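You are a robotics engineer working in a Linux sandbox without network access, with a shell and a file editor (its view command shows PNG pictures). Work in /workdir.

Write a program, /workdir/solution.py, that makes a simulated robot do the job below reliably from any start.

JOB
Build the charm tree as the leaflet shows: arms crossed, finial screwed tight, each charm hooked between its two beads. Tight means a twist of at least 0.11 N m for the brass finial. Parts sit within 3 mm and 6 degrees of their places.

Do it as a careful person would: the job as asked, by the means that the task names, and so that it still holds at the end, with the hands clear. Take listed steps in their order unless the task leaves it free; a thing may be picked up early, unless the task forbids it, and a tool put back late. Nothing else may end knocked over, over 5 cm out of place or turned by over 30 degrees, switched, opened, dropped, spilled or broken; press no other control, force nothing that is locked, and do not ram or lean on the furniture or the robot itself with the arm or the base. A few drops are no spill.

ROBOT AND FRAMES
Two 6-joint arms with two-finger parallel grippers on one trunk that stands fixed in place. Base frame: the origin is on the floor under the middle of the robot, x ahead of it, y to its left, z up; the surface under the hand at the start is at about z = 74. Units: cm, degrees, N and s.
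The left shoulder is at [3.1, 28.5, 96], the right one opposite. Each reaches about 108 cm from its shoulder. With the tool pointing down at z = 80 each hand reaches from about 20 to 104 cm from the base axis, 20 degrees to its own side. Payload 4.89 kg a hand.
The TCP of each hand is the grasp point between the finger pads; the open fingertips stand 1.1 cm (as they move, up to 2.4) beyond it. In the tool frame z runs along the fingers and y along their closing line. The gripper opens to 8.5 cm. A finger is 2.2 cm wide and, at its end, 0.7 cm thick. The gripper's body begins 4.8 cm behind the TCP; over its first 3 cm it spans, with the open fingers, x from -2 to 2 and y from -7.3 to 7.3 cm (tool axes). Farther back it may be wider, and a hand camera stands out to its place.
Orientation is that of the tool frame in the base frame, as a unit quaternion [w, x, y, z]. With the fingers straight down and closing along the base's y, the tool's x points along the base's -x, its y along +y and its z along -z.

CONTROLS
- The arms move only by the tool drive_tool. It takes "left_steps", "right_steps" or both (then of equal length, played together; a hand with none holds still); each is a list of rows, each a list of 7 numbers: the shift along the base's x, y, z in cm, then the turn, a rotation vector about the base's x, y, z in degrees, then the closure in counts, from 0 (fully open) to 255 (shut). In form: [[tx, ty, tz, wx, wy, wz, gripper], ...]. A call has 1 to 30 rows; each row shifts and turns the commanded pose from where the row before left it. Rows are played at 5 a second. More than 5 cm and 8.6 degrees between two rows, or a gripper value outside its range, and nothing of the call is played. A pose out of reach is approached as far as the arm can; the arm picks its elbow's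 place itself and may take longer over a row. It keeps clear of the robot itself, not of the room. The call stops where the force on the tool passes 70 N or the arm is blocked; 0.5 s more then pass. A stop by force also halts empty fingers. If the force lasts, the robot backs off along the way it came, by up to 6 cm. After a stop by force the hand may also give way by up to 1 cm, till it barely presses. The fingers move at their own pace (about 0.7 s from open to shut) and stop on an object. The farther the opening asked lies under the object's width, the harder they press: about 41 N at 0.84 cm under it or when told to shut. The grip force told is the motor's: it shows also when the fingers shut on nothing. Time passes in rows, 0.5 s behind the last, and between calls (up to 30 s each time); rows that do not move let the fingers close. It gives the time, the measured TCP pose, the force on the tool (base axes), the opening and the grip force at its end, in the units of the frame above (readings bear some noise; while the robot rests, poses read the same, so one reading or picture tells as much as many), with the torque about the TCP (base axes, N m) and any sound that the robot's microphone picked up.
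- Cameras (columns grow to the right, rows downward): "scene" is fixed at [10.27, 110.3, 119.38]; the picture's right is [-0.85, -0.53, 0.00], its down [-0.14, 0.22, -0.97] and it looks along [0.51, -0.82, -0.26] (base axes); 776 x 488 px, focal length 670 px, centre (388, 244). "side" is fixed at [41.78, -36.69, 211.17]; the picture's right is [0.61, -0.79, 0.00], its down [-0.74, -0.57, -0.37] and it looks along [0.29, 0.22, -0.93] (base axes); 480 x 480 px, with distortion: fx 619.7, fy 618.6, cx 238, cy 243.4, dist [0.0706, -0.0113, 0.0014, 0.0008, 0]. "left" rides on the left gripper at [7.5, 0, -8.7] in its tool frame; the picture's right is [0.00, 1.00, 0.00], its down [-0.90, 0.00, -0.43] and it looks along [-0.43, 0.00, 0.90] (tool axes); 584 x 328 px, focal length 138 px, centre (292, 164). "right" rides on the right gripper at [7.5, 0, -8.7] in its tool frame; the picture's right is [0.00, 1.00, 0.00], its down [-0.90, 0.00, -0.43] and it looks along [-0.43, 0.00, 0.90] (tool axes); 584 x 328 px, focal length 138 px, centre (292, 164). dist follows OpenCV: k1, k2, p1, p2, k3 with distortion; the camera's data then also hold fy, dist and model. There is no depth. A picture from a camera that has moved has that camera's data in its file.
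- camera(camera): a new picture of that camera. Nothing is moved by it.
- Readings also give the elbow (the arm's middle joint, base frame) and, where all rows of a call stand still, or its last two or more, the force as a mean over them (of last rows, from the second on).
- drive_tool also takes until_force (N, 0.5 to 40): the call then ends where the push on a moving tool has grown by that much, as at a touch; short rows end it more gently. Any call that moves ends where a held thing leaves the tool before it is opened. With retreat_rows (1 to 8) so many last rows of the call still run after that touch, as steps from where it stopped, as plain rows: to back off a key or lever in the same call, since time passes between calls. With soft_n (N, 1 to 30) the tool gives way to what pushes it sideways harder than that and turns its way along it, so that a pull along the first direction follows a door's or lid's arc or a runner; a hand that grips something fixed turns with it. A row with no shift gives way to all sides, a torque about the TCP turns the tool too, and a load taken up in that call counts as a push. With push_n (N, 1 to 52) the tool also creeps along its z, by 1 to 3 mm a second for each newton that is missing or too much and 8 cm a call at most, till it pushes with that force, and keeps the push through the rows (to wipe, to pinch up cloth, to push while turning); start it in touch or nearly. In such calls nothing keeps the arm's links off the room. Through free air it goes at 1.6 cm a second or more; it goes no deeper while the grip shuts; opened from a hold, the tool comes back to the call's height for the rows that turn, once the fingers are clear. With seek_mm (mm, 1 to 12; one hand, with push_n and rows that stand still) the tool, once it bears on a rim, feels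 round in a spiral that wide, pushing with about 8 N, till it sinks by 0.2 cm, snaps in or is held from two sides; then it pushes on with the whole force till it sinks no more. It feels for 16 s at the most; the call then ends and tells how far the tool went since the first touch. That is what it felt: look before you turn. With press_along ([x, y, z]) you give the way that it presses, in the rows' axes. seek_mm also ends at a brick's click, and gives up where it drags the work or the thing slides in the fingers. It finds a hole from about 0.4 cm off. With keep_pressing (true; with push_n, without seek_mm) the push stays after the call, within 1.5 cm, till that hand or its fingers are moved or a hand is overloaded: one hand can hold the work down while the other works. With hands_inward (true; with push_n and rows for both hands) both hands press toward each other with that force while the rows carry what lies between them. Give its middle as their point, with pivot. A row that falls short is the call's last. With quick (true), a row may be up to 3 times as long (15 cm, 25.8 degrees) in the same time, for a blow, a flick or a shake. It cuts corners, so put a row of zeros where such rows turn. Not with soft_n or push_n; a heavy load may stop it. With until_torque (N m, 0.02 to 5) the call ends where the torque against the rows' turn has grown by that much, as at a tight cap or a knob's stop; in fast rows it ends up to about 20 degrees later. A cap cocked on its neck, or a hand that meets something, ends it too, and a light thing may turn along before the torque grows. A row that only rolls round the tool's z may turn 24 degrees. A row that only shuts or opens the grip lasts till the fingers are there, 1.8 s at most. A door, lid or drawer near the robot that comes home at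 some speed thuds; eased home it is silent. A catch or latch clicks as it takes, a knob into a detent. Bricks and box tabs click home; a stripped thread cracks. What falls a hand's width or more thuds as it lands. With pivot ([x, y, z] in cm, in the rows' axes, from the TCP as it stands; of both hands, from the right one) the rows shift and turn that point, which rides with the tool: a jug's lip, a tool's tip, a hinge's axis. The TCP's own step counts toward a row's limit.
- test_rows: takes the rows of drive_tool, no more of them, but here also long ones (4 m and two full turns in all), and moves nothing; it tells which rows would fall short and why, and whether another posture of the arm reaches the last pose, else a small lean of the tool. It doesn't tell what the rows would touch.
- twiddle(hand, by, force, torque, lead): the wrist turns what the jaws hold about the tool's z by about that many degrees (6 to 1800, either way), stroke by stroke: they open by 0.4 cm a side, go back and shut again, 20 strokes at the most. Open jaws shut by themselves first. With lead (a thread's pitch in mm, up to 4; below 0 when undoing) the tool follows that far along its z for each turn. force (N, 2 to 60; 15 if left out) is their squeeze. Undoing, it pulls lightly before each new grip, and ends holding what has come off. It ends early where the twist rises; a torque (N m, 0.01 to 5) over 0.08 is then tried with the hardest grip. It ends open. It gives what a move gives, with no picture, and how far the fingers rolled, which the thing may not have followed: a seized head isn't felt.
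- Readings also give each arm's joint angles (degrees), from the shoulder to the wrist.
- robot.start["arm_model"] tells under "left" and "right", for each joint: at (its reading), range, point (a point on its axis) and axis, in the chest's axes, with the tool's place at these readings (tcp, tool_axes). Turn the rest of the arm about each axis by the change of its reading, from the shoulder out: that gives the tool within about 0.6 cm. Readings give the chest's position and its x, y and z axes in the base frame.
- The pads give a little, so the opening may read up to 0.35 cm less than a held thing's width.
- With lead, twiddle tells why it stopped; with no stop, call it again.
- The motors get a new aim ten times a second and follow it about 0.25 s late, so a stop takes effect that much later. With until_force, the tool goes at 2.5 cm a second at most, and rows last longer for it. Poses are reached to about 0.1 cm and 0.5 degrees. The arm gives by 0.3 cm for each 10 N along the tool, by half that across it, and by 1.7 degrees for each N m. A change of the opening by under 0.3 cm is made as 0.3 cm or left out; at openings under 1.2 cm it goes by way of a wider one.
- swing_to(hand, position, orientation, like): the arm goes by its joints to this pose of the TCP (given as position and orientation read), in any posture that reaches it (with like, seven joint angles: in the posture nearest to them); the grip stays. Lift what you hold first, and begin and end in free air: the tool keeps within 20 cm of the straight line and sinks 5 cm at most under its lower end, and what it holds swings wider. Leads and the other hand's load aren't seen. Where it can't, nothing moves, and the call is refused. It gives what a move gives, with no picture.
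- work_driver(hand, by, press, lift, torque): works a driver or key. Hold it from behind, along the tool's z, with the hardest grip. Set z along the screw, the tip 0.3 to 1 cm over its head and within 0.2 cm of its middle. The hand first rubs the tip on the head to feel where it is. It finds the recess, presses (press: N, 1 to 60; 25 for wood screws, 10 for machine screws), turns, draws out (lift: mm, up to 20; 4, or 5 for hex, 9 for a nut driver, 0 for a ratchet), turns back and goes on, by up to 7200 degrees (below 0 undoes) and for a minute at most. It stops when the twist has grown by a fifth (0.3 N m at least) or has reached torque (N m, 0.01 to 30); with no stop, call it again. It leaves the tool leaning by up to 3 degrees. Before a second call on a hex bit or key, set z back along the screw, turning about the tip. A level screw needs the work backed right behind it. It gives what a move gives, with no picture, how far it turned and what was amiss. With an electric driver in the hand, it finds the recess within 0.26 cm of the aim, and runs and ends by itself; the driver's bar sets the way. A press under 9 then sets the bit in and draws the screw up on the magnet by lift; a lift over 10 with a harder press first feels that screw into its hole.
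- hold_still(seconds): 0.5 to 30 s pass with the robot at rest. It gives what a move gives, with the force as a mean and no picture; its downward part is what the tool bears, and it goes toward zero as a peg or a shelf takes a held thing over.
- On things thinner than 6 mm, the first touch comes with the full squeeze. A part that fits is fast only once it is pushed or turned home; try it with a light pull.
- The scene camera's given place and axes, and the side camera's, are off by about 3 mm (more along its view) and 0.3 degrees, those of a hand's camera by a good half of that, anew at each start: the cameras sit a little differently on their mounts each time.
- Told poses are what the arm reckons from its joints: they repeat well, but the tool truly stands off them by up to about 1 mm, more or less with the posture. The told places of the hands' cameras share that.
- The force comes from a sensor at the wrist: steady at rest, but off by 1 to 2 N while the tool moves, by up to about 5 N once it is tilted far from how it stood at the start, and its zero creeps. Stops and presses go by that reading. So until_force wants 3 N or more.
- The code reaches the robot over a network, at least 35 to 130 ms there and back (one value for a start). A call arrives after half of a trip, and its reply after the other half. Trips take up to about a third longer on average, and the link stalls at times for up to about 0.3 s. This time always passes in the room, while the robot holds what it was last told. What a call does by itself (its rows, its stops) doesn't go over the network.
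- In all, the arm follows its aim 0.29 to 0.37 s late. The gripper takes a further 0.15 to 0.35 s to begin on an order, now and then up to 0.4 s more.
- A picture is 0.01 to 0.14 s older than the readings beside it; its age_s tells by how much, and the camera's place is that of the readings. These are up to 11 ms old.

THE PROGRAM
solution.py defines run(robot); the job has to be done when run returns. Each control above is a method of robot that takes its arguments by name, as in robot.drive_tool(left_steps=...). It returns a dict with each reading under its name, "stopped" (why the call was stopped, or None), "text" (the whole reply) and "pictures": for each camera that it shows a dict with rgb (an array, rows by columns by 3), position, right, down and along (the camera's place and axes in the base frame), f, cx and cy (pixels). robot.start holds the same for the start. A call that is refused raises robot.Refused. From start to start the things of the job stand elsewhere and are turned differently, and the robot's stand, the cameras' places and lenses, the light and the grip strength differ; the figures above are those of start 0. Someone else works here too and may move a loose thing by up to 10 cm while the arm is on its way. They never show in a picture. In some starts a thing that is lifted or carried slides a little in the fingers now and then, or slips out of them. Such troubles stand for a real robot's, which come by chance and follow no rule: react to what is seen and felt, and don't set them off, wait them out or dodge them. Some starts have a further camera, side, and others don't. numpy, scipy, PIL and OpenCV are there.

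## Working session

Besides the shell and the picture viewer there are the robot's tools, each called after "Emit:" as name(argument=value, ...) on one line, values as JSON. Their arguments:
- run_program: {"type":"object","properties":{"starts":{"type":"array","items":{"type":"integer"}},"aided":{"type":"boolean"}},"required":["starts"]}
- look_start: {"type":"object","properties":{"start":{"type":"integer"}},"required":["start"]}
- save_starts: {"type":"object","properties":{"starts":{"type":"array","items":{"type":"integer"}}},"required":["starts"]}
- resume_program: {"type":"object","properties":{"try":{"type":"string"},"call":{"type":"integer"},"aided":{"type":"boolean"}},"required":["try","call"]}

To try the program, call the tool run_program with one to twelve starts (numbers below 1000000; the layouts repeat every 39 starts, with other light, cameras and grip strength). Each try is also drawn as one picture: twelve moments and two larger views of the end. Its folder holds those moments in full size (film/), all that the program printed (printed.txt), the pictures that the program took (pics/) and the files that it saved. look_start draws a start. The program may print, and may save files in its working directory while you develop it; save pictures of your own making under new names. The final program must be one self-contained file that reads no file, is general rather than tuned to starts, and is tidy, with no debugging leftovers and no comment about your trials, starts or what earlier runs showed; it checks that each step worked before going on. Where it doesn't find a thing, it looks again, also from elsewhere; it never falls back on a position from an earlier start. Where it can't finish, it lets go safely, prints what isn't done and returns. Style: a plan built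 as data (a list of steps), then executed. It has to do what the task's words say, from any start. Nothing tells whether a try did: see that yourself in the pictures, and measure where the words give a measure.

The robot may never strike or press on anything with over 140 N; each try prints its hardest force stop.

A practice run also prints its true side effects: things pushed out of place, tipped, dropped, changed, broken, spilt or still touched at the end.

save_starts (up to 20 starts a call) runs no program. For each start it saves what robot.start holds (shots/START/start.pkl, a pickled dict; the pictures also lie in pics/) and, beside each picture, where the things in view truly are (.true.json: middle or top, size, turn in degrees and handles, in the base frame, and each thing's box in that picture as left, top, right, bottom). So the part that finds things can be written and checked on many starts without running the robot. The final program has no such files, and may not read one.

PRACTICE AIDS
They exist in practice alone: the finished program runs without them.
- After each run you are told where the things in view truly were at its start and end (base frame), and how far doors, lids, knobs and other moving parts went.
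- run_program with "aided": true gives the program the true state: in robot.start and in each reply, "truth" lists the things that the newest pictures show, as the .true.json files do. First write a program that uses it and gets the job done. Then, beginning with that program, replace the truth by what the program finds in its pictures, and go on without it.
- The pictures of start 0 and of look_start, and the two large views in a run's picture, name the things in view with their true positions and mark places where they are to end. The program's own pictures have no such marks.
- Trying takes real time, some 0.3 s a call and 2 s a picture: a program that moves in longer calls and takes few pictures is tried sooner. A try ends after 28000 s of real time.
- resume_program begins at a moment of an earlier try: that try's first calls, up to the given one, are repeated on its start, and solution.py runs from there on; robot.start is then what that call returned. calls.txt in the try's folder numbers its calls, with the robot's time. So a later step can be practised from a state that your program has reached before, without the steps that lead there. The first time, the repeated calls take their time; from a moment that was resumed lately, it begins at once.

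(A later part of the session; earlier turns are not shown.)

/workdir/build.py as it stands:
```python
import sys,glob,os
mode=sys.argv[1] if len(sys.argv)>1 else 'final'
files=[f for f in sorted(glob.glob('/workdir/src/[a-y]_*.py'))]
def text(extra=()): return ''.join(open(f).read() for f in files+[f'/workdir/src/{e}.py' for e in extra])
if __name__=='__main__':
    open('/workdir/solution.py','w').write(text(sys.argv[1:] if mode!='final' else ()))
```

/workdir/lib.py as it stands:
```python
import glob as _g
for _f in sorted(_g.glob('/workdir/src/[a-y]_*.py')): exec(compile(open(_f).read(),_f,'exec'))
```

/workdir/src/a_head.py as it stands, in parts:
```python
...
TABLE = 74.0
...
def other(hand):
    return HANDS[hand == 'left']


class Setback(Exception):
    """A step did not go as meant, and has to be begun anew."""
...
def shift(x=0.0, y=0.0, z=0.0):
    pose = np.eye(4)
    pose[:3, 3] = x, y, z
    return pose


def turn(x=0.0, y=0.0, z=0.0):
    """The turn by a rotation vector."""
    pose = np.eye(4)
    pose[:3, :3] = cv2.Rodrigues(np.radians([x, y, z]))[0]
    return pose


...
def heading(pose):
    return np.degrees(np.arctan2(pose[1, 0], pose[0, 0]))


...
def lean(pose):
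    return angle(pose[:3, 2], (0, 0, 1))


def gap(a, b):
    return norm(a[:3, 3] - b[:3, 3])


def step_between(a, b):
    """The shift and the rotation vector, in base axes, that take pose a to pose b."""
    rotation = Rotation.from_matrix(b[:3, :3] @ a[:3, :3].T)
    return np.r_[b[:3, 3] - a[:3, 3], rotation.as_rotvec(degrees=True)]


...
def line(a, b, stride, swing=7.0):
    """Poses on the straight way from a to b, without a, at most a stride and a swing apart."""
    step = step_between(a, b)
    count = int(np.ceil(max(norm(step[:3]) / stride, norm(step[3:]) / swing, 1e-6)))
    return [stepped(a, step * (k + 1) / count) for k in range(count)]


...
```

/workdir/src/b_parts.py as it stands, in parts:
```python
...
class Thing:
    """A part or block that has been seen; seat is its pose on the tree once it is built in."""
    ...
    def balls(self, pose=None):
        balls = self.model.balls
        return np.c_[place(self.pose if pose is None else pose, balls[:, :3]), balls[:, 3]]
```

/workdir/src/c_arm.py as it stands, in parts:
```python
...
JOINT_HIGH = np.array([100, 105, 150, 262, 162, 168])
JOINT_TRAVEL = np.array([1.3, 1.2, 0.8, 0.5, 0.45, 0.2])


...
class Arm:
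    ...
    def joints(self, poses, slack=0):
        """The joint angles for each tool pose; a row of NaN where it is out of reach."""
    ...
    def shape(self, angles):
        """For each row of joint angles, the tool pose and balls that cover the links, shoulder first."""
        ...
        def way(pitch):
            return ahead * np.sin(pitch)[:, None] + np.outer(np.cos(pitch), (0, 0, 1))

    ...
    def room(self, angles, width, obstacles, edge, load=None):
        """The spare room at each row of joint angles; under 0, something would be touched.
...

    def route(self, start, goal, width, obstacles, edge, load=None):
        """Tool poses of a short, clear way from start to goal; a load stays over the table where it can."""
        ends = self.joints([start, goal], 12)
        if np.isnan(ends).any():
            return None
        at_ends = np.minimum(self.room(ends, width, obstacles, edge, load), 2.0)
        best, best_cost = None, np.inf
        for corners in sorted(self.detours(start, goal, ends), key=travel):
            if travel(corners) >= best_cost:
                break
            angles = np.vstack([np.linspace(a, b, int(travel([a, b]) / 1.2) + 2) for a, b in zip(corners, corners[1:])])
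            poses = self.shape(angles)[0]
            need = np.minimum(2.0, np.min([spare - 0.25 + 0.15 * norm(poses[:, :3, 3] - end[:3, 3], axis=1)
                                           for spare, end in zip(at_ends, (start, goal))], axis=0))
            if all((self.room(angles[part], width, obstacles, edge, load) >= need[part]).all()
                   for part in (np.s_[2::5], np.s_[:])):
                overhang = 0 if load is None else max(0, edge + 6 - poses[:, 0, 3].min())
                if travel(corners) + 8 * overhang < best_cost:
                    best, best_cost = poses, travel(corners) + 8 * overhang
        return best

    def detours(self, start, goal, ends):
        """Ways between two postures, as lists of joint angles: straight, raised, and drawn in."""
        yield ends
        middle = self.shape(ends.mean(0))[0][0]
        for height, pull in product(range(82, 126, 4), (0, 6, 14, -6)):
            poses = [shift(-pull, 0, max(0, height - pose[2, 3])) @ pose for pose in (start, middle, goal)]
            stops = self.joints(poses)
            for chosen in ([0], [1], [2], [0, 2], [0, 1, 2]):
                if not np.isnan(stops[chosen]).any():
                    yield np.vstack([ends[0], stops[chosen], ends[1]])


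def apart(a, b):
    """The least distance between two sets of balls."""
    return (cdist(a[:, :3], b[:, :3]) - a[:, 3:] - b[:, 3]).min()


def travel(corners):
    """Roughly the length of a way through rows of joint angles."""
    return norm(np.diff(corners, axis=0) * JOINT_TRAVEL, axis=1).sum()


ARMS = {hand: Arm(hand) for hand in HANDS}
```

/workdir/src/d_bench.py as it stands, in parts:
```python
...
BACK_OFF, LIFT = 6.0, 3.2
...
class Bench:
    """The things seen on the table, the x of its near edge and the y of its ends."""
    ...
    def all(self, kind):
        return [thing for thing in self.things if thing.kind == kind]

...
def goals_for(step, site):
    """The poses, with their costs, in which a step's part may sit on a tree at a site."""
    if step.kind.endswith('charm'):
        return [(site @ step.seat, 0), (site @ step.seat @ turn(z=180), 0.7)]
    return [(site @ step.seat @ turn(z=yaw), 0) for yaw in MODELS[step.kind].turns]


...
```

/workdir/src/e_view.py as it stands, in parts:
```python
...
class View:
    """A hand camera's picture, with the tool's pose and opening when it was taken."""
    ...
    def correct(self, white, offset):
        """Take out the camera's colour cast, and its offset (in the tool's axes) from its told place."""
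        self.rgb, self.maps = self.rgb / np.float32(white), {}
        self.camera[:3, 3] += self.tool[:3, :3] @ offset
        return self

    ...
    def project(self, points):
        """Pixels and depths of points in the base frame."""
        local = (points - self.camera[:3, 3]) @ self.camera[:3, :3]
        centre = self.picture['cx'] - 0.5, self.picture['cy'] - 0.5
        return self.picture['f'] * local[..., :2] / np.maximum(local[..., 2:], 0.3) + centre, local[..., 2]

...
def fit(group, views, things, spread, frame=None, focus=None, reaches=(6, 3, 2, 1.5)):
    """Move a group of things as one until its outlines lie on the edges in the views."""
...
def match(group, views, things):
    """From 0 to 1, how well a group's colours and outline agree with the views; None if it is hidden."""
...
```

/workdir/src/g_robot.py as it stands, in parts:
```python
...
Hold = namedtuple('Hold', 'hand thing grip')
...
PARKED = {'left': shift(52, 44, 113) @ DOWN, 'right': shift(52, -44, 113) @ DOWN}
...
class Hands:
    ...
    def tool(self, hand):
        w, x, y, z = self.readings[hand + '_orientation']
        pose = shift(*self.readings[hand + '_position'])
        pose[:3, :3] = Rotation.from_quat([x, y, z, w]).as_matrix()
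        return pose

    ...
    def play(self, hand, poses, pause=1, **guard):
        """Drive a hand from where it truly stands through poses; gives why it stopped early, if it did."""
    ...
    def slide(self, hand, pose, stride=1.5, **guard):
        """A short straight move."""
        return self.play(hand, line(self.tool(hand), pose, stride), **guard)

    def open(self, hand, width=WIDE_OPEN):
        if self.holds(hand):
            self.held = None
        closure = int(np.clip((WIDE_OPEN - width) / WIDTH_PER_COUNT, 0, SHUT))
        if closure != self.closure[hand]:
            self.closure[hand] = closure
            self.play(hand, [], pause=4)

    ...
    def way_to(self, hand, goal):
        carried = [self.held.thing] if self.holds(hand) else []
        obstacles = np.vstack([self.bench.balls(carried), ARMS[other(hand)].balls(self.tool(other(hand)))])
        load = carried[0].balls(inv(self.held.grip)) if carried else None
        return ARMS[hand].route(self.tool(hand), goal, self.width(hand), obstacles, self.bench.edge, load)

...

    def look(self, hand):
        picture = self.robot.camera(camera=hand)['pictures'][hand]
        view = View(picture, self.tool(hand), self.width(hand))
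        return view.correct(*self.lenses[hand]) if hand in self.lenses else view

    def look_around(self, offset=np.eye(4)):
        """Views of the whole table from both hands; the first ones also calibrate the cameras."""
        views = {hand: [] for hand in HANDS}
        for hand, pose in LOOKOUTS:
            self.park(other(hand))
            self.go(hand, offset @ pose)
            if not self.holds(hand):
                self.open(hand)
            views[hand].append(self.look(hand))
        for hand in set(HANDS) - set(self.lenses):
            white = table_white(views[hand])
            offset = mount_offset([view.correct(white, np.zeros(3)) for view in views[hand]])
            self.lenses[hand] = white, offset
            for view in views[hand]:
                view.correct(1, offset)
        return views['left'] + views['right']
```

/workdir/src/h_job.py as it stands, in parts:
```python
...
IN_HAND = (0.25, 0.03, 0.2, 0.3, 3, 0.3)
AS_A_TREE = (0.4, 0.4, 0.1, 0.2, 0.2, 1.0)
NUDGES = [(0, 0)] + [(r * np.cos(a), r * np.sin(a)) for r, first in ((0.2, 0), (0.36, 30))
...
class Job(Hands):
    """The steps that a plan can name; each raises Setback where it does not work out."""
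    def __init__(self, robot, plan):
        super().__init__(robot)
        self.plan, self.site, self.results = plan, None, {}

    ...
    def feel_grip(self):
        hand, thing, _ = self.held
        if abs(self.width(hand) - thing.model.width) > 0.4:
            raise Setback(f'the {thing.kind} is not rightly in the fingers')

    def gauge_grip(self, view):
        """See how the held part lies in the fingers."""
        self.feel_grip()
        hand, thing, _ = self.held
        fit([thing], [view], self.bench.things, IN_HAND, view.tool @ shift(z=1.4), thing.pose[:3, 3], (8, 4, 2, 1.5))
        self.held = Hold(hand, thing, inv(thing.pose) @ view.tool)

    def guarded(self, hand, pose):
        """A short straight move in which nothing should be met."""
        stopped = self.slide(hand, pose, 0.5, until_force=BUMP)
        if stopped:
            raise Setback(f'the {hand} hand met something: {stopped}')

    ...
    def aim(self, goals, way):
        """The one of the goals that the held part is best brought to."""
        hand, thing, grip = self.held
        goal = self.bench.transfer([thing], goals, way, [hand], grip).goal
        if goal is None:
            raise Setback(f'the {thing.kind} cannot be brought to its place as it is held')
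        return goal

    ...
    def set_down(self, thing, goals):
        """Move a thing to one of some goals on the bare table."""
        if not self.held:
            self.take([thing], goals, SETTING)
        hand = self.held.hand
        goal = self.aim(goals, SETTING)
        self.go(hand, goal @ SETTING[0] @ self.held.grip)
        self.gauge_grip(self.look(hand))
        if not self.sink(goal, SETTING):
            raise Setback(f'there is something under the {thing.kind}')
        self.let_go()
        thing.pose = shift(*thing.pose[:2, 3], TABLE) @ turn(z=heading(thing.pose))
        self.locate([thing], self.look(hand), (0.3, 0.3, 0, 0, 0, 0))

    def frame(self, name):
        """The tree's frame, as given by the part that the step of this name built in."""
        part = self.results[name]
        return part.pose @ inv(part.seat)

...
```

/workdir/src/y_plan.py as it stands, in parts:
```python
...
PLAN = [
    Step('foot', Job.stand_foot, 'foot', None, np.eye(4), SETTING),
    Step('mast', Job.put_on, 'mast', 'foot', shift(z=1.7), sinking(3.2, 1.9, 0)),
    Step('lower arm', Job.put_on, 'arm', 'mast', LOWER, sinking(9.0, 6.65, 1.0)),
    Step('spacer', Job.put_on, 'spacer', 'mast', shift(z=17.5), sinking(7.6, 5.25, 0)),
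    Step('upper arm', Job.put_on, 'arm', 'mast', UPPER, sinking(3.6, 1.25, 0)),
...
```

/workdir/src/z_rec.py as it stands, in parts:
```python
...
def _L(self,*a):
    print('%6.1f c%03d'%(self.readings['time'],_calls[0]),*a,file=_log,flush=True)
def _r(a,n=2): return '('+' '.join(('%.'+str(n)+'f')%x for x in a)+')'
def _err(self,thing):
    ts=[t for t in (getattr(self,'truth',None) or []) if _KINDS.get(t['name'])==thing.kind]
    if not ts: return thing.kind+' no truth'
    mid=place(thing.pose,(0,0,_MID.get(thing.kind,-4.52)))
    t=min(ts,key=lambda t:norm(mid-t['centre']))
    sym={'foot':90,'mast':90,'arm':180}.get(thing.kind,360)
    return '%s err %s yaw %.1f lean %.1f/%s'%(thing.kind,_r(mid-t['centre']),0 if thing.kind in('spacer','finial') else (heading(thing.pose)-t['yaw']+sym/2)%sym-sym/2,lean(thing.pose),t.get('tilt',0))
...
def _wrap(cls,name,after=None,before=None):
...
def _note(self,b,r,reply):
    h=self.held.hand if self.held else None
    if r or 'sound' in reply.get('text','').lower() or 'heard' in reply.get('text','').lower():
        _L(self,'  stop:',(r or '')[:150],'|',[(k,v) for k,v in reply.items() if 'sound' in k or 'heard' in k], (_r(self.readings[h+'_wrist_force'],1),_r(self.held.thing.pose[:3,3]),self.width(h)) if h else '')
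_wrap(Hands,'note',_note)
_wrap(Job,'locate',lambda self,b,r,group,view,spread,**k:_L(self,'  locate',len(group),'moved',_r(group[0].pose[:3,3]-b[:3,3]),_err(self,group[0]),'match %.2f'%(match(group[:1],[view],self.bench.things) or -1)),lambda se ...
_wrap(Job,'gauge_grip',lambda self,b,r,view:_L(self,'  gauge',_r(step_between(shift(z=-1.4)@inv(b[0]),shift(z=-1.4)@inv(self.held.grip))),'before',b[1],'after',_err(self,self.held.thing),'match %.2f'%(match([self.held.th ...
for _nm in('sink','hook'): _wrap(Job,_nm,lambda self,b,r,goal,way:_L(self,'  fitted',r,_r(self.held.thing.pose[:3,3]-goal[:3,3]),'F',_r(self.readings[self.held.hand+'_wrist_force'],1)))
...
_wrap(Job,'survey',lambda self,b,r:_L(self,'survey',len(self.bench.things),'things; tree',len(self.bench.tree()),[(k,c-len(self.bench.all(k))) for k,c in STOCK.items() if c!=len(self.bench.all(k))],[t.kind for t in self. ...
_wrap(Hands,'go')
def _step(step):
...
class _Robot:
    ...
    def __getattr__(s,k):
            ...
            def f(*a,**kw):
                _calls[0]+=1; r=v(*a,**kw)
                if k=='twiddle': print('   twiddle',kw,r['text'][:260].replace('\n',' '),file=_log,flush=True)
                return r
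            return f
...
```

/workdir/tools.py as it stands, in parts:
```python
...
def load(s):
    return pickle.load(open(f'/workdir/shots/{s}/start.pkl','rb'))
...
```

```bash
cd /workdir && cut -c1-230 runs/011_start0/log.txt
```

```text
   5.2 c003 look v001 right look_around-survey (71.0 -24.0 110.0) tilt 0
   7.5 c005 look v002 right look_around-survey (91.0 -16.1 108.0) tilt 15
  14.2 c008 look v003 left look_around-survey (71.0 32.0 110.0) tilt 0
  16.5 c010 look v004 left look_around-survey (93.0 34.0 108.0) tilt 20
  19.1 c012 look v005 left look_around-survey (91.0 12.0 108.0) tilt 20
  21.4 c014 look v006 left look_around-survey (71.9 6.0 110.0) tilt 0
  21.4 c014 survey 16 things; tree 0 [] []
  21.4 c014 == STEP foot real 25
  59.0 c018 look v007 right take-new (82.1 -1.1 84.4) tilt 0
  59.0 c018   locate 1 moved (0.01 -0.04 0.00) foot err (0.02 0.03 0.00) yaw 0.6 lean 0.0/0 match 0.67
  67.8 c022   took foot right 4.0 F (0.6 0.7 -13.0)
  70.3 c024 look v008 right set_down-stand_foot (71.4 2.5 79.9) tilt 0
  70.3 c024   gauge (0.02 0.03 0.20 -0.08 1.08 -0.00) before foot err (0.05 0.03 0.03) yaw 0.7 lean 0.3/0 after foot err (0.04 0.06 -0.17) yaw 0.7 lean 1.3/0 match 0.81
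  74.6 c026   stop: stopped in row 11 (right hand): the force on the tool changed by as much as was asked; the commanded pose now lies on the row's line, as far along as  | [] ('(0.5 0.6 -11.8)', '(71.44 2.36 73.84)', 4.0)
  74.6 c026   fitted True (-0.01 -0.14 -0.16) F (0.5 0.6 -11.8)
  79.9 c029 look v009 right set_down-stand_foot (71.4 2.3 84.4) tilt 1
  79.9 c029   locate 1 moved (0.01 0.00 0.00) foot err (0.06 0.06 0.00) yaw -0.1 lean 0.0/0 match 0.68
  79.9 c029 == STEP mast real 96
  91.4 c033 look v010 left take-new (85.1 17.6 90.9) tilt 50
  91.4 c033   locate 1 moved (0.18 -0.24 0.00) mast err (0.25 -0.26 0.05) yaw 0.1 lean 0.0/0 match 0.69
 100.0 c037   took mast left 2.0 F (0.7 -0.5 -2.1)
 102.4 c039 look v011 left build_in-put_on (71.2 2.6 91.2) tilt 50
 102.4 c039   gauge (0.26 -0.00 -0.20 0.08 2.55 -0.06) before mast err (0.34 -0.20 0.04) yaw 0.1 lean 0.2/0 after mast err (0.48 -0.32 -0.04) yaw 0.1 lean 2.4/0 match 0.77
 102.4 c039   locate 1 moved (0.23 -0.16 -0.20) foot err (0.29 -0.10 -0.20) yaw -0.2 lean 0.0/0 match 0.80
 108.9 c042   stop: stopped in row 17 (left hand): the force on the tool changed by as much as was asked; the commanded pose now lies on the row's line, as far along as t | [] ('(2.2 -0.3 -0.6)', '(71.61 2.30 75.68)', 2.0)
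 108.9 c042   fitted True (-0.07 0.10 0.19) F (2.2 -0.3 -0.6)
 114.3 c045 look v012 left build_in-put_on (67.9 6.0 91.7) tilt 52
 114.3 c045   locate 1 moved (0.10 -0.06 -0.06) mast err (0.29 -0.15 -0.21) yaw -0.2 lean 0.0/0 match 0.75
 114.3 c045 == STEP lower arm real 129
 119.5 c048 look v013 left take-new (84.3 32.3 82.5) tilt 0
 119.5 c048   locate 1 moved (-0.01 -0.02 0.00) arm err (0.00 -0.06 0.00) yaw -0.4 lean 0.0/0 match 0.63
 128.4 c052   took arm left 2.59 F (0.0 0.4 -0.5)
 131.6 c054 look v014 left build_in-put_on (74.1 4.7 101.4) tilt 0
 131.6 c054   gauge (-0.05 -0.00 0.27 0.01 -1.76 -0.00) before arm err (0.04 0.02 -0.00) yaw -0.2 lean 0.2/0 after arm err (0.06 -0.00 -0.27) yaw -0.2 lean 1.6/0 match 0.57
 131.6 c054   locate 2 moved (-0.14 0.16 -0.02) mast err (0.04 0.06 -0.17) yaw -0.1 lean 0.0/0 match 0.71
 144.5 c058   fitted True (0.05 -0.02 0.72) F (0.5 0.1 -0.1)
 149.9 c061 look v015 left build_in-put_on (71.8 2.2 99.3) tilt 2
 149.9 c061   locate 1 moved (0.05 0.00 0.02) arm err (0.19 0.07 -0.20) yaw -0.1 lean 0.0/0 match 0.57
 149.9 c061 == STEP spacer real 170
 155.7 c064 look v016 left take-new (79.0 12.3 83.3) tilt 0
 155.7 c064   locate 1 moved (-0.17 0.09 0.00) spacer err (-0.02 0.13 0.00) yaw 0.0 lean 0.0/0 match 0.68
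 164.6 c068   took spacer left 2.4 F (0.1 0.4 -0.5)
 167.3 c070 look v017 left build_in-put_on (72.4 5.7 102.2) tilt 0
 167.3 c070   gauge (-0.07 0.00 -0.08 -0.01 -2.03 0.01) before spacer err (0.04 0.10 -0.04) yaw 0.0 lean 0.4/1 after spacer err (0.04 0.11 0.04) yaw 0.0 lean 2.4/1 match 0.60
 167.3 c070   locate 3 moved (-0.00 0.04 -0.01) mast err (0.04 0.11 -0.18) yaw -0.2 lean 0.1/0 match 0.72
 179.5 c074   stop: stopped in row 6 (left hand): the force on the tool changed by as much as was asked; the commanded pose now lies on the row's line, as far along as th | [] ('(-0.1 0.4 1.3)', '(71.56 2.43 91.57)', 2.4)
 179.5 c074   fitted True (0.03 0.02 0.29) F (-0.1 0.4 1.3)
 184.6 c077 look v018 left build_in-put_on (71.8 2.4 100.9) tilt 2
 184.6 c077   locate 1 moved (-0.09 0.04 0.08) spacer err (0.04 0.06 -0.15) yaw 0.0 lean 0.1/0 match 0.79
 184.6 c077 == STEP upper arm real 213
 190.6 c080 look v019 left take-new (69.4 27.1 82.5) tilt 0
 190.6 c080   locate 1 moved (-0.18 0.07 0.00) arm err (-0.06 0.02 0.00) yaw -0.4 lean 0.0/0 match 0.67
 199.2 c084   took arm left 2.59 F (-0.1 -0.4 -1.2)
 202.8 c086 look v020 left build_in-put_on (69.0 4.9 101.5) tilt 0
 202.8 c086   gauge (-0.12 0.02 0.22 -0.01 -1.20 0.20) before arm err (-0.03 0.02 0.02) yaw 0.7 lean 0.3/0 after arm err (0.04 0.11 -0.20) yaw 0.5 lean 1.4/0 match 0.54
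 202.8 c086   locate 4 moved (-0.08 0.01 -0.02) mast err (-0.04 0.11 -0.20) yaw -0.5 lean 0.0/0 match 0.71
 211.9 c089   stop: stopped in row 26 (left hand): the force on the tool changed by as much as was asked; the commanded pose now lies on the row's line, as far along as t | [] ('(0.3 -0.3 1.4)', '(71.51 2.48 95.29)', 2.59)
 211.9 c089   fitted True (0.06 0.07 0.04) F (0.3 -0.3 1.4)
 217.1 c092 look v021 left build_in-put_on (71.6 2.3 104.0) tilt 1
 217.1 c092   locate 1 moved (0.02 0.09 -0.02) arm err (0.08 0.10 -0.26) yaw 0.5 lean 0.0/0 match 0.55
 217.1 c092 == STEP finial real 248
 223.8 c095 look v022 left take-new (101.6 29.9 82.5) tilt 20
 223.8 c095   locate 1 moved (-0.09 0.03 0.00) finial err (0.15 0.07 0.00) yaw 0.0 lean 0.0/0 match 0.84
 232.5 c099   took finial left 2.91 F (1.0 0.7 -1.6)
 236.7 c101 look v023 left build_in-put_on (74.3 0.3 101.7) tilt 20
 236.7 c101   gauge (-0.12 0.03 0.20 0.00 -0.92 -0.01) before finial err (-0.02 -0.01 0.02) yaw 0.0 lean 0.2/0 after finial err (-0.10 -0.13 -0.13) yaw 0.0 lean 1.0/0 match 0.42
 236.7 c101   locate 5 moved (-0.11 -0.23 0.05) mast err (-0.12 -0.10 -0.15) yaw -0.9 lean 0.2/0 match 0.75
 242.2 c104   stop: stopped in row 8 (left hand): the force on the tool changed by as much as was asked; the commanded pose now lies on the row's line, as far along as th | [] ('(-0.4 -0.3 -0.5)', '(71.43 2.21 97.84)', 2.91)
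 246.6 c107   stop: stopped in row 7 (left hand): the force on the tool changed by as much as was asked; the commanded pose now lies on the row's line, as far along as th | [] ('(-0.4 -0.8 1.5)', '(71.60 2.21 97.86)', 2.91)
 251.8 c110   stop: stopped in row 12 (left hand): the force on the tool changed by as much as was asked; the commanded pose now lies on the row's line, as far along as t | [] ('(-0.8 -0.4 0.8)', '(71.24 2.17 97.35)', 2.91)
 251.8 c110   fitted True (-0.16 -0.05 0.65) F (-0.8 -0.4 0.8)
 257.2 c113 look v024 left build_in-put_on (73.2 4.1 106.1) tilt 19
 257.2 c113   locate 1 moved (0.07 -0.02 0.11) finial err (-0.03 -0.10 -0.09) yaw 0.0 lean 0.2/0 match 0.73
 257.2 c113 == STEP finial tight real 298
 265.5 c116 look v025 left screw_down-act (71.5 2.2 106.0) tilt 0
 265.5 c116   locate 6 moved (0.16 0.16 0.04) finial err (0.06 0.09 -0.16) yaw 0.0 lean 0.1/0 match 0.75
   twiddle {'hand': 'left', 'by': 720, 'force': 15, 'torque': 0.2, 'lead': 1.0} time: 323.7 left_position: [71.5, 2.43, 99.94] left_orientation: [0.007, 0.142, 0.99, 0.003] left_wrist_force: [0.1, 0.0, -0.4] left_mean force: [-0.0
   twiddle {'hand': 'left', 'by': 720, 'force': 15, 'torque': 0.2, 'lead': 1.0} time: 379.5 left_position: [71.42, 2.38, 99.86] left_orientation: [0.007, 0.142, 0.99, 0.003] left_wrist_force: [0.4, 0.2, -0.6] left_mean force: [0.5
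   twiddle {'hand': 'left', 'by': 720, 'force': 15, 'torque': 0.2, 'lead': 1.0} time: 434.4 left_position: [71.37, 2.36, 99.86] left_orientation: [0.011, 0.143, 0.99, 0.009] left_wrist_force: [0.1, -0.1, -0.7] left_mean force: [0.
   twiddle {'hand': 'left', 'by': 720, 'force': 15, 'torque': 0.2, 'lead': 1.0} time: 448.4 left_position: [71.39, 2.36, 99.88] left_orientation: [0.008, 0.344, 0.939, 0.009] left_wrist_force: [0.0, -0.4, 0.0] left_mean force: [0.
 448.4 c122   stop: the twist at the wrist rose to the torque asked for | [] 
   twiddle {'hand': 'left', 'by': 60, 'force': 15, 'torque': 0.2, 'lead': 1.0} time: 461.9 left_position: [71.4, 2.39, 99.91] left_orientation: [0.006, 0.443, 0.896, 0.009] left_wrist_force: [-0.1, 0.3, -0.3] left_mean force: [-0.
 461.9 c123   stop: the twist at the wrist rose to the torque asked for | [] 
 465.2 c125 look v026 left screw_down-act (71.2 2.2 105.9) tilt 1
 465.2 c125   locate 6 moved (0.02 -0.06 -0.01) finial err (0.08 0.03 -0.17) yaw 0.0 lean 0.1/0 match 0.81
 465.2 c125 == STEP first yellow charm real 551
 475.2 c129 look v027 right take-new (76.8 -14.3 91.9) tilt 10
 475.2 c129   locate 1 moved (-0.08 -0.01 0.00) yellow charm err (-0.06 0.04 -0.02) yaw -0.0 lean 0.0/0 match 0.66
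 484.1 c133   took yellow charm right 1.89 F (0.9 1.1 0.3)
 484.1 c133 SETBACK in go the right hand has no clear way
 484.1 c133 !! FAILED first yellow charm the right hand has no clear way
 488.7 c136 look v028 right look_around-survey (71.0 -24.0 110.0) tilt 0
 491.1 c138 look v029 right look_around-survey (91.0 -16.0 107.9) tilt 15
 501.7 c142 look v030 left look_around-survey (71.0 32.0 110.0) tilt 0
 504.0 c144 look v031 left look_around-survey (93.0 34.0 108.0) tilt 20
 506.4 c146 look v032 left look_around-survey (91.0 12.1 108.0) tilt 20
 508.7 c148 look v033 left look_around-survey (72.0 5.9 110.0) tilt 0
 508.7 c148 survey 16 things; tree 6 [] []
 508.7 c148 == STEP first yellow charm real 603
 516.6 c149 SETBACK in go the right hand did not arrive: None
 516.6 c149 !! FAILED first yellow charm the right hand did not arrive: None
 520.2 c151   stop: stopped in row 4 (right hand): the force on the tool changed by as much as was asked; the commanded pose now lies on the row's line, as far along as t | [] ('(0.2 1.2 -0.1)', '(66.32 9.52 94.61)', 1.89)
 525.0 c152 SETBACK in go the right hand has no clear way
 525.0 c152 SETBACK in survey the right hand has no clear way
```

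View /workdir/runs/011_start0/film.png

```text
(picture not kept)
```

```bash
cd /workdir && sed -n '145,156p' runs/011_start0/calls.txt | cut -c1-400; ls runs/011_start0/film; cat > t_state.py <<'EOF'
import pickle
from dev import *
class FakeRobot:
    start={}
def job_at(f,other_tool=None):
    r=pickle.load(open(f,'rb'))
    j=Job(FakeRobot(),PLAN); things=[]
    for k,p,s in r['things']:
        t=Thing(k,p); t.seat=s; things.append(t)
    j.bench=Bench(things,r['edge']); j.site=r['site']; j.results={k:things[i] for k,i in r['results'].items()}; j.lenses=r['lenses']
    if r['held']: j.held=Hold(r['held'][0],things[r['held'][1]],r['held'][2])
    set_tool(j,r['hand'],r['tool'],r['width']); set_tool(j,other(r['hand']),PARKED[other(r['hand'])],8.5)
    v=View(r['picture'],r['tool'],r['width'])
    if r['hand'] in j.lenses: v.correct(*j.lenses[r['hand']])
    return j,v,r
def set_tool(j,h,T,w):
    j.readings[h+'_position']=T[:3,3]; j.readings[h+'_orientation']=Rotation.from_matrix(T[:3,:3]).as_quat(scalar_first=True); j.readings[h+'_grip_width']=w
EOF
cat > t1.py <<'EOF'
from t_state import *
np.set_printoptions(precision=1,suppress=True,linewidth=200)
j,v,r=job_at('runs/011_start0/v033.pkl')
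step=PLAN[7]
set_tool(j,'left',PARKED['left'],8.5); set_tool(j,'right',PARKED['right'],1.89)
goal=j.aim(goals_for(step,j.frame(step.on)),step.way)
T=goal@step.way[0]@j.held.grip
print(T, ARMS['right'].joints(T))
w=j.way_to('right',T)
a=ARMS['right'].joints(w)
for p,q in list(zip(w,a))[::5]: print(p[:3,3],q,round(180-lean(p)))
EOF
python3 t1.py
```

```text
145 506.4 s drive_tool
146 506.4 s camera
147 508.7 s drive_tool
148 508.8 s camera
149 516.6 s drive_tool
150 518.9 s drive_tool
151 520.2 s drive_tool
152 525.0 s drive_tool
00_0s.png
01_19s.png
02_66s.png
03_85s.png
04_104s.png
05_126s.png
06_160s.png
07_191s.png
08_228s.png
09_324s.png
10_462s.png
11_525s.png
[[-0.7  0.7  0.1 70.3]
 [ 0.7  0.7 -0.1  9.3]
 [-0.2 -0.  -1.  94.2]
 [ 0.   0.   0.   1. ]] [[ 32.1  49.2  49.7 101.   99.8  77.4]]Traceback (most recent call last):
  File "/workdir/t1.py", line 10, in <module>
    a=ARMS['right'].joints(w)
  File "/workdir/src/c_arm.py", line 40, in joints
    poses = self.mirror @ np.reshape(poses, (-1, 4, 4)) @ self.mirror
                          ~~~~~~~~~~^^^^^^^^^^^^^^^^^^^
    return _wrapfunc(a, 'reshape', shape, order=order)
    return _wrapit(obj, method, *args, **kwds)
    result = getattr(arr, method)(*args, **kwds)
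ValueError: cannot reshape array of size 1 into shape (4,4)
```

```bash
cd /workdir && cat > t_truth.py <<'EOF'
import pickle,sys,glob
for f in sys.argv[1:]:
    r=pickle.load(open(f,'rb'))
    print(f[-8:],r['tag'],'|',' ; '.join('%s %s y%s%s'%(t['name'].split()[-1] if 'charm' not in t['name'] else t['name'].split()[0],t['centre'],t['yaw'],' t%s'%t['tilt'] if t.get('tilt') else '') for t in r['truth'] if (t['centre'][2]>81 or 'foot' in t['name'])))
EOF
python3 t_truth.py runs/011_start0/v02[456].pkl
python3 - <<'EOF'
p='/workdir/src/c_arm.py'; s=open(p).read()
a=s.index('    def route('); b=s.index('    def detours(')
s=s[:a]+'''    def route(self, start, goal, width, obstacles, edge, load=None):
        """A short, clear way from start to goal, as legs of tool poses; None if there is none.

        It keeps as much room as can be had, and a load stays over the table where it can.
        """
        ends = self.joints([start, goal], 12)
        if np.isnan(ends).any():
            return None
        at_ends = self.room(ends, width, obstacles, edge, load)
        best, best_cost = None, np.inf
        for corners in sorted(self.detours(start, goal, ends), key=travel):
            if travel(corners) >= best_cost:
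                break
            legs = [np.linspace(a, b, int(travel([a, b]) / 1.2) + 2) for a, b in zip(corners, corners[1:])]
            angles = np.vstack(legs)
            places = self.shape(angles)[0][:, :3, 3]
            to_ends = [norm(places - end[:3, 3], axis=1) for end in (start, goal)]
            wanted = np.min([spare - 0.25 + 0.15 * far for spare, far in zip(at_ends, to_ends)], axis=0)
            needed = np.min([spare - 0.25 + 0.03 * far for spare, far in zip(at_ends, to_ends)], axis=0)
            wanted, needed = np.minimum(wanted, WIDE_BERTH), np.minimum(needed, NARROW_BERTH)
            if (self.room(angles[2::5], width, obstacles, edge, load) < needed[2::5]).any():
                continue
            spare = self.room(angles, width, obstacles, edge, load)
            overhang = 0 if load is None else max(0, edge + 6 - places[:, 0].min())
            cost = travel(corners) + 8 * overhang + 6 * np.maximum(wanted - spare, 0).sum()
            if (spare >= needed).all() and cost < best_cost:
                best, best_cost = [self.shape(leg)[0] for leg in legs], cost
        return best

'''+s[b:]
s=s.replace("JOINT_TRAVEL = np.array([1.3, 1.2, 0.8, 0.5, 0.45, 0.2])","JOINT_TRAVEL = np.array([1.3, 1.2, 0.8, 0.5, 0.45, 0.2])\nWIDE_BERTH, NARROW_BERTH = 2.5, 0.8")
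a=s.index('    def detours('); b=s.index('def apart(')
s=s[:a]+'''    def detours(self, start, goal, ends):
        """Ways between two postures, as lists of joint angles: straight, raised, and drawn in."""
        yield ends
        middle = self.shape(ends.mean(0))[0][0]
        for height, pull in product(range(82, 126, 4), (0, 6, 14, -6)):
            poses = [shift(-pull, 0, max(0, height - pose[2, 3])) @ pose for pose in (start, middle, goal)]
            stops = self.joints(poses)
            for chosen in ([0], [1], [2], [0, 2], [0, 1, 2]):
                if not np.isnan(stops[chosen]).any():
                    yield np.vstack([ends[0], stops[chosen], ends[1]])


'''+s[b:]
open(p,'w').write(s)
p='/workdir/src/g_robot.py'; s=open(p).read()
a=s.index('    def go('); b=s.index('    def look(')
s=s[:a]+'''    def travel_to(self, hand, goal):
        """Bring a hand to a pose by a clear way, with a halt at each corner so that none is cut."""
        legs = self.way_to(hand, goal)
        if legs is None:
            raise Setback(f'the {hand} hand has no clear way')
        poses = [self.tool(hand)]
        for leg in legs:
            for pose, following in zip(leg, leg[1:]):
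                step = step_between(poses[-1], following)
                if norm(step[:3]) > 3.6 or norm(step[3:]) > 8.0:
                    poses += line(poses[-1], pose, 4.5, 8.4)
            if gap(poses[-1], leg[-1]) > 0.01 or leg is legs[-1]:
                poses += line(poses[-1], leg[-1], 4.5, 8.4) + [leg[-1]]
        stopped = self.play(hand, poses[1:], pause=0)
        if stopped or gap(self.tool(hand), goal) > 1.0:
            raise Setback(f'the {hand} hand did not arrive: {stopped}')

    def park(self, hand):
        if gap(self.tool(hand), PARKED[hand]) > 2:
            self.travel_to(hand, PARKED[hand])

    def go(self, hand, goal):
        self.park(other(hand))
        self.travel_to(hand, goal)

'''+s[b:]
s=s.replace("            self.park(other(hand))\n            self.go(hand, offset","            self.go(hand, offset")
open(p,'w').write(s)
p='/workdir/src/h_job.py'; s=open(p).read()
s=s.replace("        self.park(other(hand))\n","")
open(p,'w').write(s)
EOF
cat > t1.py <<'EOF'
from t_state import *
import time
np.set_printoptions(precision=1,suppress=True,linewidth=200)
j,v,r=job_at('runs/011_start0/v033.pkl')
step=PLAN[7]
set_tool(j,'left',PARKED['left'],8.5); set_tool(j,'right',shift(78.1,-14.2,89.1)@j.held.grip@np.eye(4) if 0 else shift(78.1,-14.2,87.6)@turn(z=-83)@j.held.grip,1.89)
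goal=j.aim(goals_for(step,j.frame(step.on)),step.way)
T=goal@step.way[0]@j.held.grip
t=time.time(); w=j.way_to('right',T); print(time.time()-t)
for leg in w: print(leg[0][:3,3],leg[len(leg)//2][:3,3],leg[-1][:3,3])
EOF
python3 t1.py
```

```text
v024.pkl build_in-put_on | foot [71.4, 2.3, 75.8] y-45.0 ; mast [71.5, 2.3, 86.8] y-45.0 ; arm [71.5, 2.3, 96.2] y-136.0 ; arm [71.5, 2.3, 90.8] y-45.0 ; spacer [71.5, 2.4, 93.5] y20.0 ; finial [71.5, 2.3, 99.2] y149.0
v025.pkl screw_down-act | foot [71.4, 2.3, 75.8] y-45.0 ; mast [71.5, 2.3, 86.8] y-45.0 ; arm [71.5, 2.3, 96.2] y-136.0 ; arm [71.5, 2.3, 90.8] y-45.0 ; spacer [71.5, 2.4, 93.5] y20.0 ; finial [71.5, 2.3, 99.2] y149.0
v026.pkl screw_down-act | foot [71.4, 2.3, 75.8] y-45.0 ; mast [71.5, 2.3, 86.8] y-44.0 ; arm [71.5, 2.3, 96.2] y-136.0 ; arm [71.5, 2.3, 90.8] y-45.0 ; spacer [71.4, 2.4, 93.5] y20.0 ; finial [71.5, 2.3, 98.6] y107.0
0.47904062271118164
[ 77.9 -14.2  89.1] [ 76.2 -13.9 101.6] [ 71.9 -14.2 114. ]
[ 71.9 -14.2 114. ] [ 69.7  -2.  114.4] [ 64.3   9.3 114. ]
[ 64.3   9.3 114. ] [ 68.3   9.8 103.6] [70.3  9.3 94.2]
```

```bash
cd /workdir && python3 - <<'EOF'
p='/workdir/src/h_job.py'; s=open(p).read()
a=s.index('    def gauge_grip('); b=s.index('    def guarded(')
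s=s[:a]+'''    def seen_in_hand(self, view, guess):
        """The held part's pose in the tool's frame, as a view shows it."""
        thing = self.held.thing
        known, thing.pose = thing.pose, view.tool @ guess
        fit([thing], [view], self.bench.things, IN_HAND, view.tool @ shift(z=1.4), thing.pose[:3, 3], (8, 4, 2, 1.5))
        seen, thing.pose = inv(view.tool) @ thing.pose, known
        return seen

    def gauge_grip(self, view):
        """See whether the held part has slid in the fingers since it was last seen there, and allow for it."""
        self.feel_grip()
        hand, thing, grip = self.held
        seen = self.seen_in_hand(view, self.last_seen)
        before, after = (view.project(thing.balls(view.tool @ pose)[:, :3])[0] for pose in (self.last_seen, seen))
        self.slid = np.median(norm(after - before, axis=1))
        if self.slid > 0.9:
            self.held, self.last_seen = Hold(hand, thing, grip @ self.last_seen @ inv(seen)), seen
            thing.pose = view.tool @ inv(self.held.grip)

'''+s[b:]
s=s.replace('''        self.feel_grip()
        self.slide(hand, shift(z=LIFT)''','''        self.feel_grip()
        self.last_seen = self.seen_in_hand(self.look(hand), inv(self.held.grip))
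        self.slide(hand, shift(z=LIFT)''')
s=s.replace("AS_A_TREE = (0.4, 0.4, 0.1, 0.2, 0.2, 1.0)","AS_A_TREE = (0.4, 0.4, 0, 0.15, 0.15, 1.0)")
s=s.replace("self.plan, self.site, self.results = plan, None, {}","self.plan, self.site, self.results, self.last_seen = plan, None, {}, None")
s=s.replace("        thing.pose = shift(*thing.pose[:2, 3], TABLE) @ turn(z=heading(thing.pose))","        thing.pose = shift(*thing.pose[:2, 3], TABLE) @ turn(z=heading(thing.pose))")
open(p,'w').write(s)
p='/workdir/src/z_rec.py'; s=open(p).read()
s=s.replace("""'before',b[1],'after',_err(self,self.held.thing),'match %.2f'%(match([self.held.thing],[view],self.bench.things) or -1))""","""'px %.1f'%self.slid,'before',b[1],'after',_err(self,self.held.thing))""")
s=s.replace("_wrap(Hands,'go')","_wrap(Hands,'travel_to')\n_wrap(Job,'seen_in_hand',lambda self,b,r,view,guess:_L(self,'  seen',_r(step_between(shift(z=-1.4)@guess,shift(z=-1.4)@r)),_err(self,self.held.thing)))")
s=s.replace("(r or '')[:150]","(r or '').replace('the force on the tool changed by as much as was asked','FORCE').split('; the commanded')[0][:170]")
s=s.replace("r['text'][:260].replace('\\n',' ')","r['time'],r['stopped'],r[kw['hand']+'_position'],r['text'][-150:].replace('\\n',' ')")
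open(p,'w').write(s)
EOF
python3 build.py z_rec && python3 -c "import solution" && rm -f log.txt
```

```text
(no output)
```

Emit:
run_program(starts=[1,4,9,24], aided=true)

```text
start 1: the program ran to its end; ended at 776 s after 445 calls; force stops 0; side effects: tree mast is still touched; picture: runs/012_start1/film.png
truly, at the start (base frame, cm): round black foot middle [88.4, -7.8, 75.8], turned 42.0 degrees; red mast middle [107.4, 11.3, 85.8], turned -97.0 degrees; beaded arm middle [69.7, 17.1, 74.7], turned -83.0 degrees; beaded arm middle [84.0, 19.4, 74.7], turned -99.0 degrees; red spacer middle [93.5, 12.9, 76.0], turned -145.0 degrees; yellow pouch charm middle [89.0, -26.5, 79.9], turned -100.0 degrees; yellow pouch charm middle [80.8, -33.2, 79.9], turned -100.0 degrees; red ball charm middle [75.2, -24.1, 79.9], turned -100.0 degrees; red ball charm middle [95.9, -27.6, 79.9], turned -100.0 degrees; green pouch charm middle [87.7, -34.3, 79.9], turned -100.0 degrees; green pouch charm middle [82.1, -25.3, 79.9], turned -100.0 degrees; blue ball charm middle [73.9, -32.0, 79.9], turned -100.0 degrees; blue ball charm middle [94.6, -35.5, 79.9], turned -100.0 degrees; brass finial middle [96.2, 19.1, 75.7], turned 74.0 degrees
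truly, at the end (base frame, cm): round black foot middle [72.9, -8.0, 75.8], turned 45.0 degrees; red mast middle [50.2, 44.0, 113.1], turned -90.0 degrees; beaded arm middle [69.7, 17.1, 74.7], turned -83.0 degrees; beaded arm middle [84.0, 19.4, 74.7], turned -99.0 degrees; red spacer middle [93.5, 12.9, 76.0], turned -145.0 degrees; yellow pouch charm middle [89.0, -26.5, 79.9], turned -100.0 degrees; yellow pouch charm middle [80.8, -33.2, 79.9], turned -100.0 degrees; red ball charm middle [75.2, -24.1, 79.9], turned -100.0 degrees; red ball charm middle [95.9, -27.6, 79.9], turned -100.0 degrees; green pouch charm middle [87.7, -34.3, 79.9], turned -100.0 degrees; green pouch charm middle [82.1, -25.3, 79.9], turned -100.0 degrees; blue ball charm middle [73.9, -32.0, 79.9], turned -100.0 degrees; blue ball charm middle [94.6, -35.5, 79.9], turned -100.0 degrees; brass finial middle [96.2, 19.1, 75.7], turned 74.0 degrees
mast: the mast does not go on
mast: the mast does not go on
mast: the mast does not go on
mast: the mast does not go on
Not done: mast, lower arm, spacer, upper arm, finial, finial tight, first yellow charm, second yellow charm, first red charm, second red charm, first green charm, second green charm, first blue charm, second blue charm

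start 4: the program ran to its end; ended at 797 s after 276 calls; force stops 0; side effects: none; picture: runs/012_start4/film.png
truly, at the start (base frame, cm): round black foot middle [79.6, 2.1, 75.8], turned -162.0 degrees; red mast middle [107.7, 14.3, 85.8], turned -87.0 degrees; beaded arm middle [69.8, 28.7, 74.7], turned -85.0 degrees; beaded arm middle [77.8, 31.2, 74.7], turned -103.0 degrees; red spacer middle [100.7, 24.3, 76.0], turned -157.0 degrees; yellow pouch charm middle [88.0, -20.2, 79.9], turned -96.0 degrees; yellow pouch charm middle [80.1, -27.3, 79.9], turned -96.0 degrees; red ball charm middle [74.1, -18.6, 79.9], turned -96.0 degrees; red ball charm middle [94.9, -20.9, 79.9], turned -96.0 degrees; green pouch charm middle [87.1, -28.1, 79.9], turned -96.0 degrees; green pouch charm middle [81.0, -19.4, 79.9], turned -96.0 degrees; blue ball charm middle [73.2, -26.6, 79.9], turned -96.0 degrees; blue ball charm middle [94.1, -28.9, 79.9], turned -96.0 degrees; brass finial middle [86.5, 33.9, 75.7], turned -97.0 degrees; charm block middle [84.1, -23.8, 75.5], turned -96.0 degrees
truly, at the end (base frame, cm): round black foot middle [73.0, -3.4, 75.8], turned -135.0 degrees; red mast middle [73.0, -3.4, 86.8], turned -135.0 degrees; beaded arm middle [73.0, -3.5, 96.2], turned -135.0 degrees; beaded arm middle [72.9, -3.5, 90.8], turned -45.0 degrees; red spacer middle [72.9, -3.5, 93.5], turned 115.0 degrees; yellow pouch charm middle [68.8, 0.5, 85.9], turned -135.0 degrees; yellow pouch charm middle [76.8, -7.4, 85.9], turned -135.0 degrees; red ball charm middle [65.0, 4.3, 85.9], turned -135.0 degrees; red ball charm middle [81.0, -11.4, 85.9], turned 44.0 degrees; green pouch charm middle [68.8, -7.3, 91.3], turned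 135.0 degrees; green pouch charm middle [77.0, 0.4, 91.3], turned -46.0 degrees; blue ball charm middle [65.1, -11.5, 91.3], turned 134.0 degrees; blue ball charm middle [81.0, 4.5, 91.3], turned -45.0 degrees; brass finial middle [73.0, -3.4, 98.6], turned -163.0 degrees
The charm tree is built.

start 9: the program ran to its end; ended at 962 s after 339 calls; force stops 0; side effects: none; picture: runs/012_start9/film.png
truly, at the start (base frame, cm): round black foot middle [90.9, 10.8, 75.8], turned -7.0 degrees; red mast middle [93.3, 29.4, 85.8], turned -119.0 degrees; beaded arm middle [74.5, 32.1, 74.7], turned -92.0 degrees; beaded arm middle [83.2, 37.2, 74.7], turned -84.0 degrees; red spacer middle [73.6, 8.5, 76.0], turned -49.0 degrees; yellow pouch charm middle [84.0, -6.9, 79.9], turned -97.0 degrees; yellow pouch charm middle [76.0, -13.9, 79.9], turned -97.0 degrees; red ball charm middle [70.1, -5.1, 79.9], turned -97.0 degrees; red ball charm middle [90.9, -7.8, 79.9], turned -97.0 degrees; green pouch charm middle [82.9, -14.8, 79.9], turned -97.0 degrees; green pouch charm middle [77.0, -6.0, 79.9], turned -97.0 degrees; blue ball charm middle [69.1, -13.0, 79.9], turned -97.0 degrees; blue ball charm middle [89.9, -15.7, 79.9], turned -97.0 degrees; brass finial middle [104.4, 45.0, 75.7], turned -107.0 degrees; mast block middle [93.3, 29.4, 75.3], turned -119.0 degrees; charm block middle [80.0, -10.4, 75.5], turned -97.0 degrees
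truly, at the end (base frame, cm): round black foot middle [73.0, 8.5, 75.8], turned 0.0 degrees; red mast middle [73.0, 8.5, 86.8], turned 179.0 degrees; beaded arm middle [73.0, 8.6, 96.2], turned -2.0 degrees; beaded arm middle [73.0, 8.6, 90.8], turned -91.0 degrees; red spacer middle [73.0, 8.6, 93.5], turned -38.0 degrees; yellow pouch charm middle [72.8, 3.0, 85.9], turned -1.0 degrees; yellow pouch charm middle [73.3, 14.1, 85.9], turned 178.0 degrees; red ball charm middle [73.2, 19.7, 85.9], turned 179.0 degrees; red ball charm middle [72.6, -2.6, 85.9], turned 178.0 degrees; green pouch charm middle [78.6, 8.5, 91.3], turned 89.0 degrees; green pouch charm middle [67.4, 8.9, 91.3], turned 88.0 degrees; blue ball charm middle [61.7, 9.1, 91.3], turned 88.0 degrees; blue ball charm middle [83.9, 8.2, 91.3], turned -94.0 degrees; brass finial middle [73.0, 8.5, 98.6], turned 79.0 degrees
foot: the foot is not where it was
first red charm: the left hand has no clear way
The charm tree is built.

start 24: the program ran to its end; ended at 914 s after 343 calls; force stops 0; side effects: none; picture: runs/012_start24/film.png
truly, at the start (base frame, cm): round black foot middle [86.0, 0.0, 75.8], turned -81.0 degrees; red mast middle [107.4, 11.3, 85.8], turned -69.0 degrees; beaded arm middle [73.0, 33.7, 74.7], turned -83.0 degrees; beaded arm middle [81.4, 31.8, 74.7], turned -91.0 degrees; red spacer middle [92.0, 20.0, 76.0], turned -90.0 degrees; yellow pouch charm middle [87.8, -16.9, 79.9], turned -95.0 degrees; yellow pouch charm middle [80.1, -24.3, 79.9], turned -95.0 degrees; red ball charm middle [73.8, -15.7, 79.9], turned -95.0 degrees; red ball charm middle [94.8, -17.6, 79.9], turned -95.0 degrees; green pouch charm middle [87.1,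 -24.9, 79.9], turned -95.0 degrees; green pouch charm middle [80.8, -16.3, 79.9], turned -95.0 degrees; blue ball charm middle [73.1, -23.6, 79.9], turned -95.0 degrees; blue ball charm middle [94.0, -25.5, 79.9], turned -95.0 degrees; brass finial middle [91.0, 37.1, 75.7], turned -63.0 degrees
truly, at the end (base frame, cm): round black foot middle [72.9, -0.5, 75.8], turned -45.0 degrees; red mast middle [72.9, -0.5, 86.8], turned -135.0 degrees; beaded arm middle [72.9, -0.5, 96.2], turned -136.0 degrees; beaded arm middle [72.9, -0.5, 90.8], turned -45.0 degrees; red spacer middle [72.9, -0.5, 93.5], turned -103.0 degrees; yellow pouch charm middle [68.9, 3.3, 85.9], turned -135.0 degrees; yellow pouch charm middle [76.9, -4.5, 85.9], turned -135.0 degrees; red ball charm middle [65.1, 7.5, 85.9], turned -135.0 degrees; red ball charm middle [80.9, -8.6, 85.9], turned 45.0 degrees; green pouch charm middle [69.0, -4.5, 91.3], turned 135.0 degrees; green pouch charm middle [77.0, 3.3, 91.3], turned 135.0 degrees; blue ball charm middle [65.1, -8.3, 91.3], turned 135.0 degrees; blue ball charm middle [80.6, 7.3, 91.3], turned -47.0 degrees; brass finial middle [72.9, -0.5, 98.6], turned -132.0 degrees
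lower arm: the arm is not rightly in the fingers
second yellow charm: the right hand has no clear way
The charm tree is built.
```

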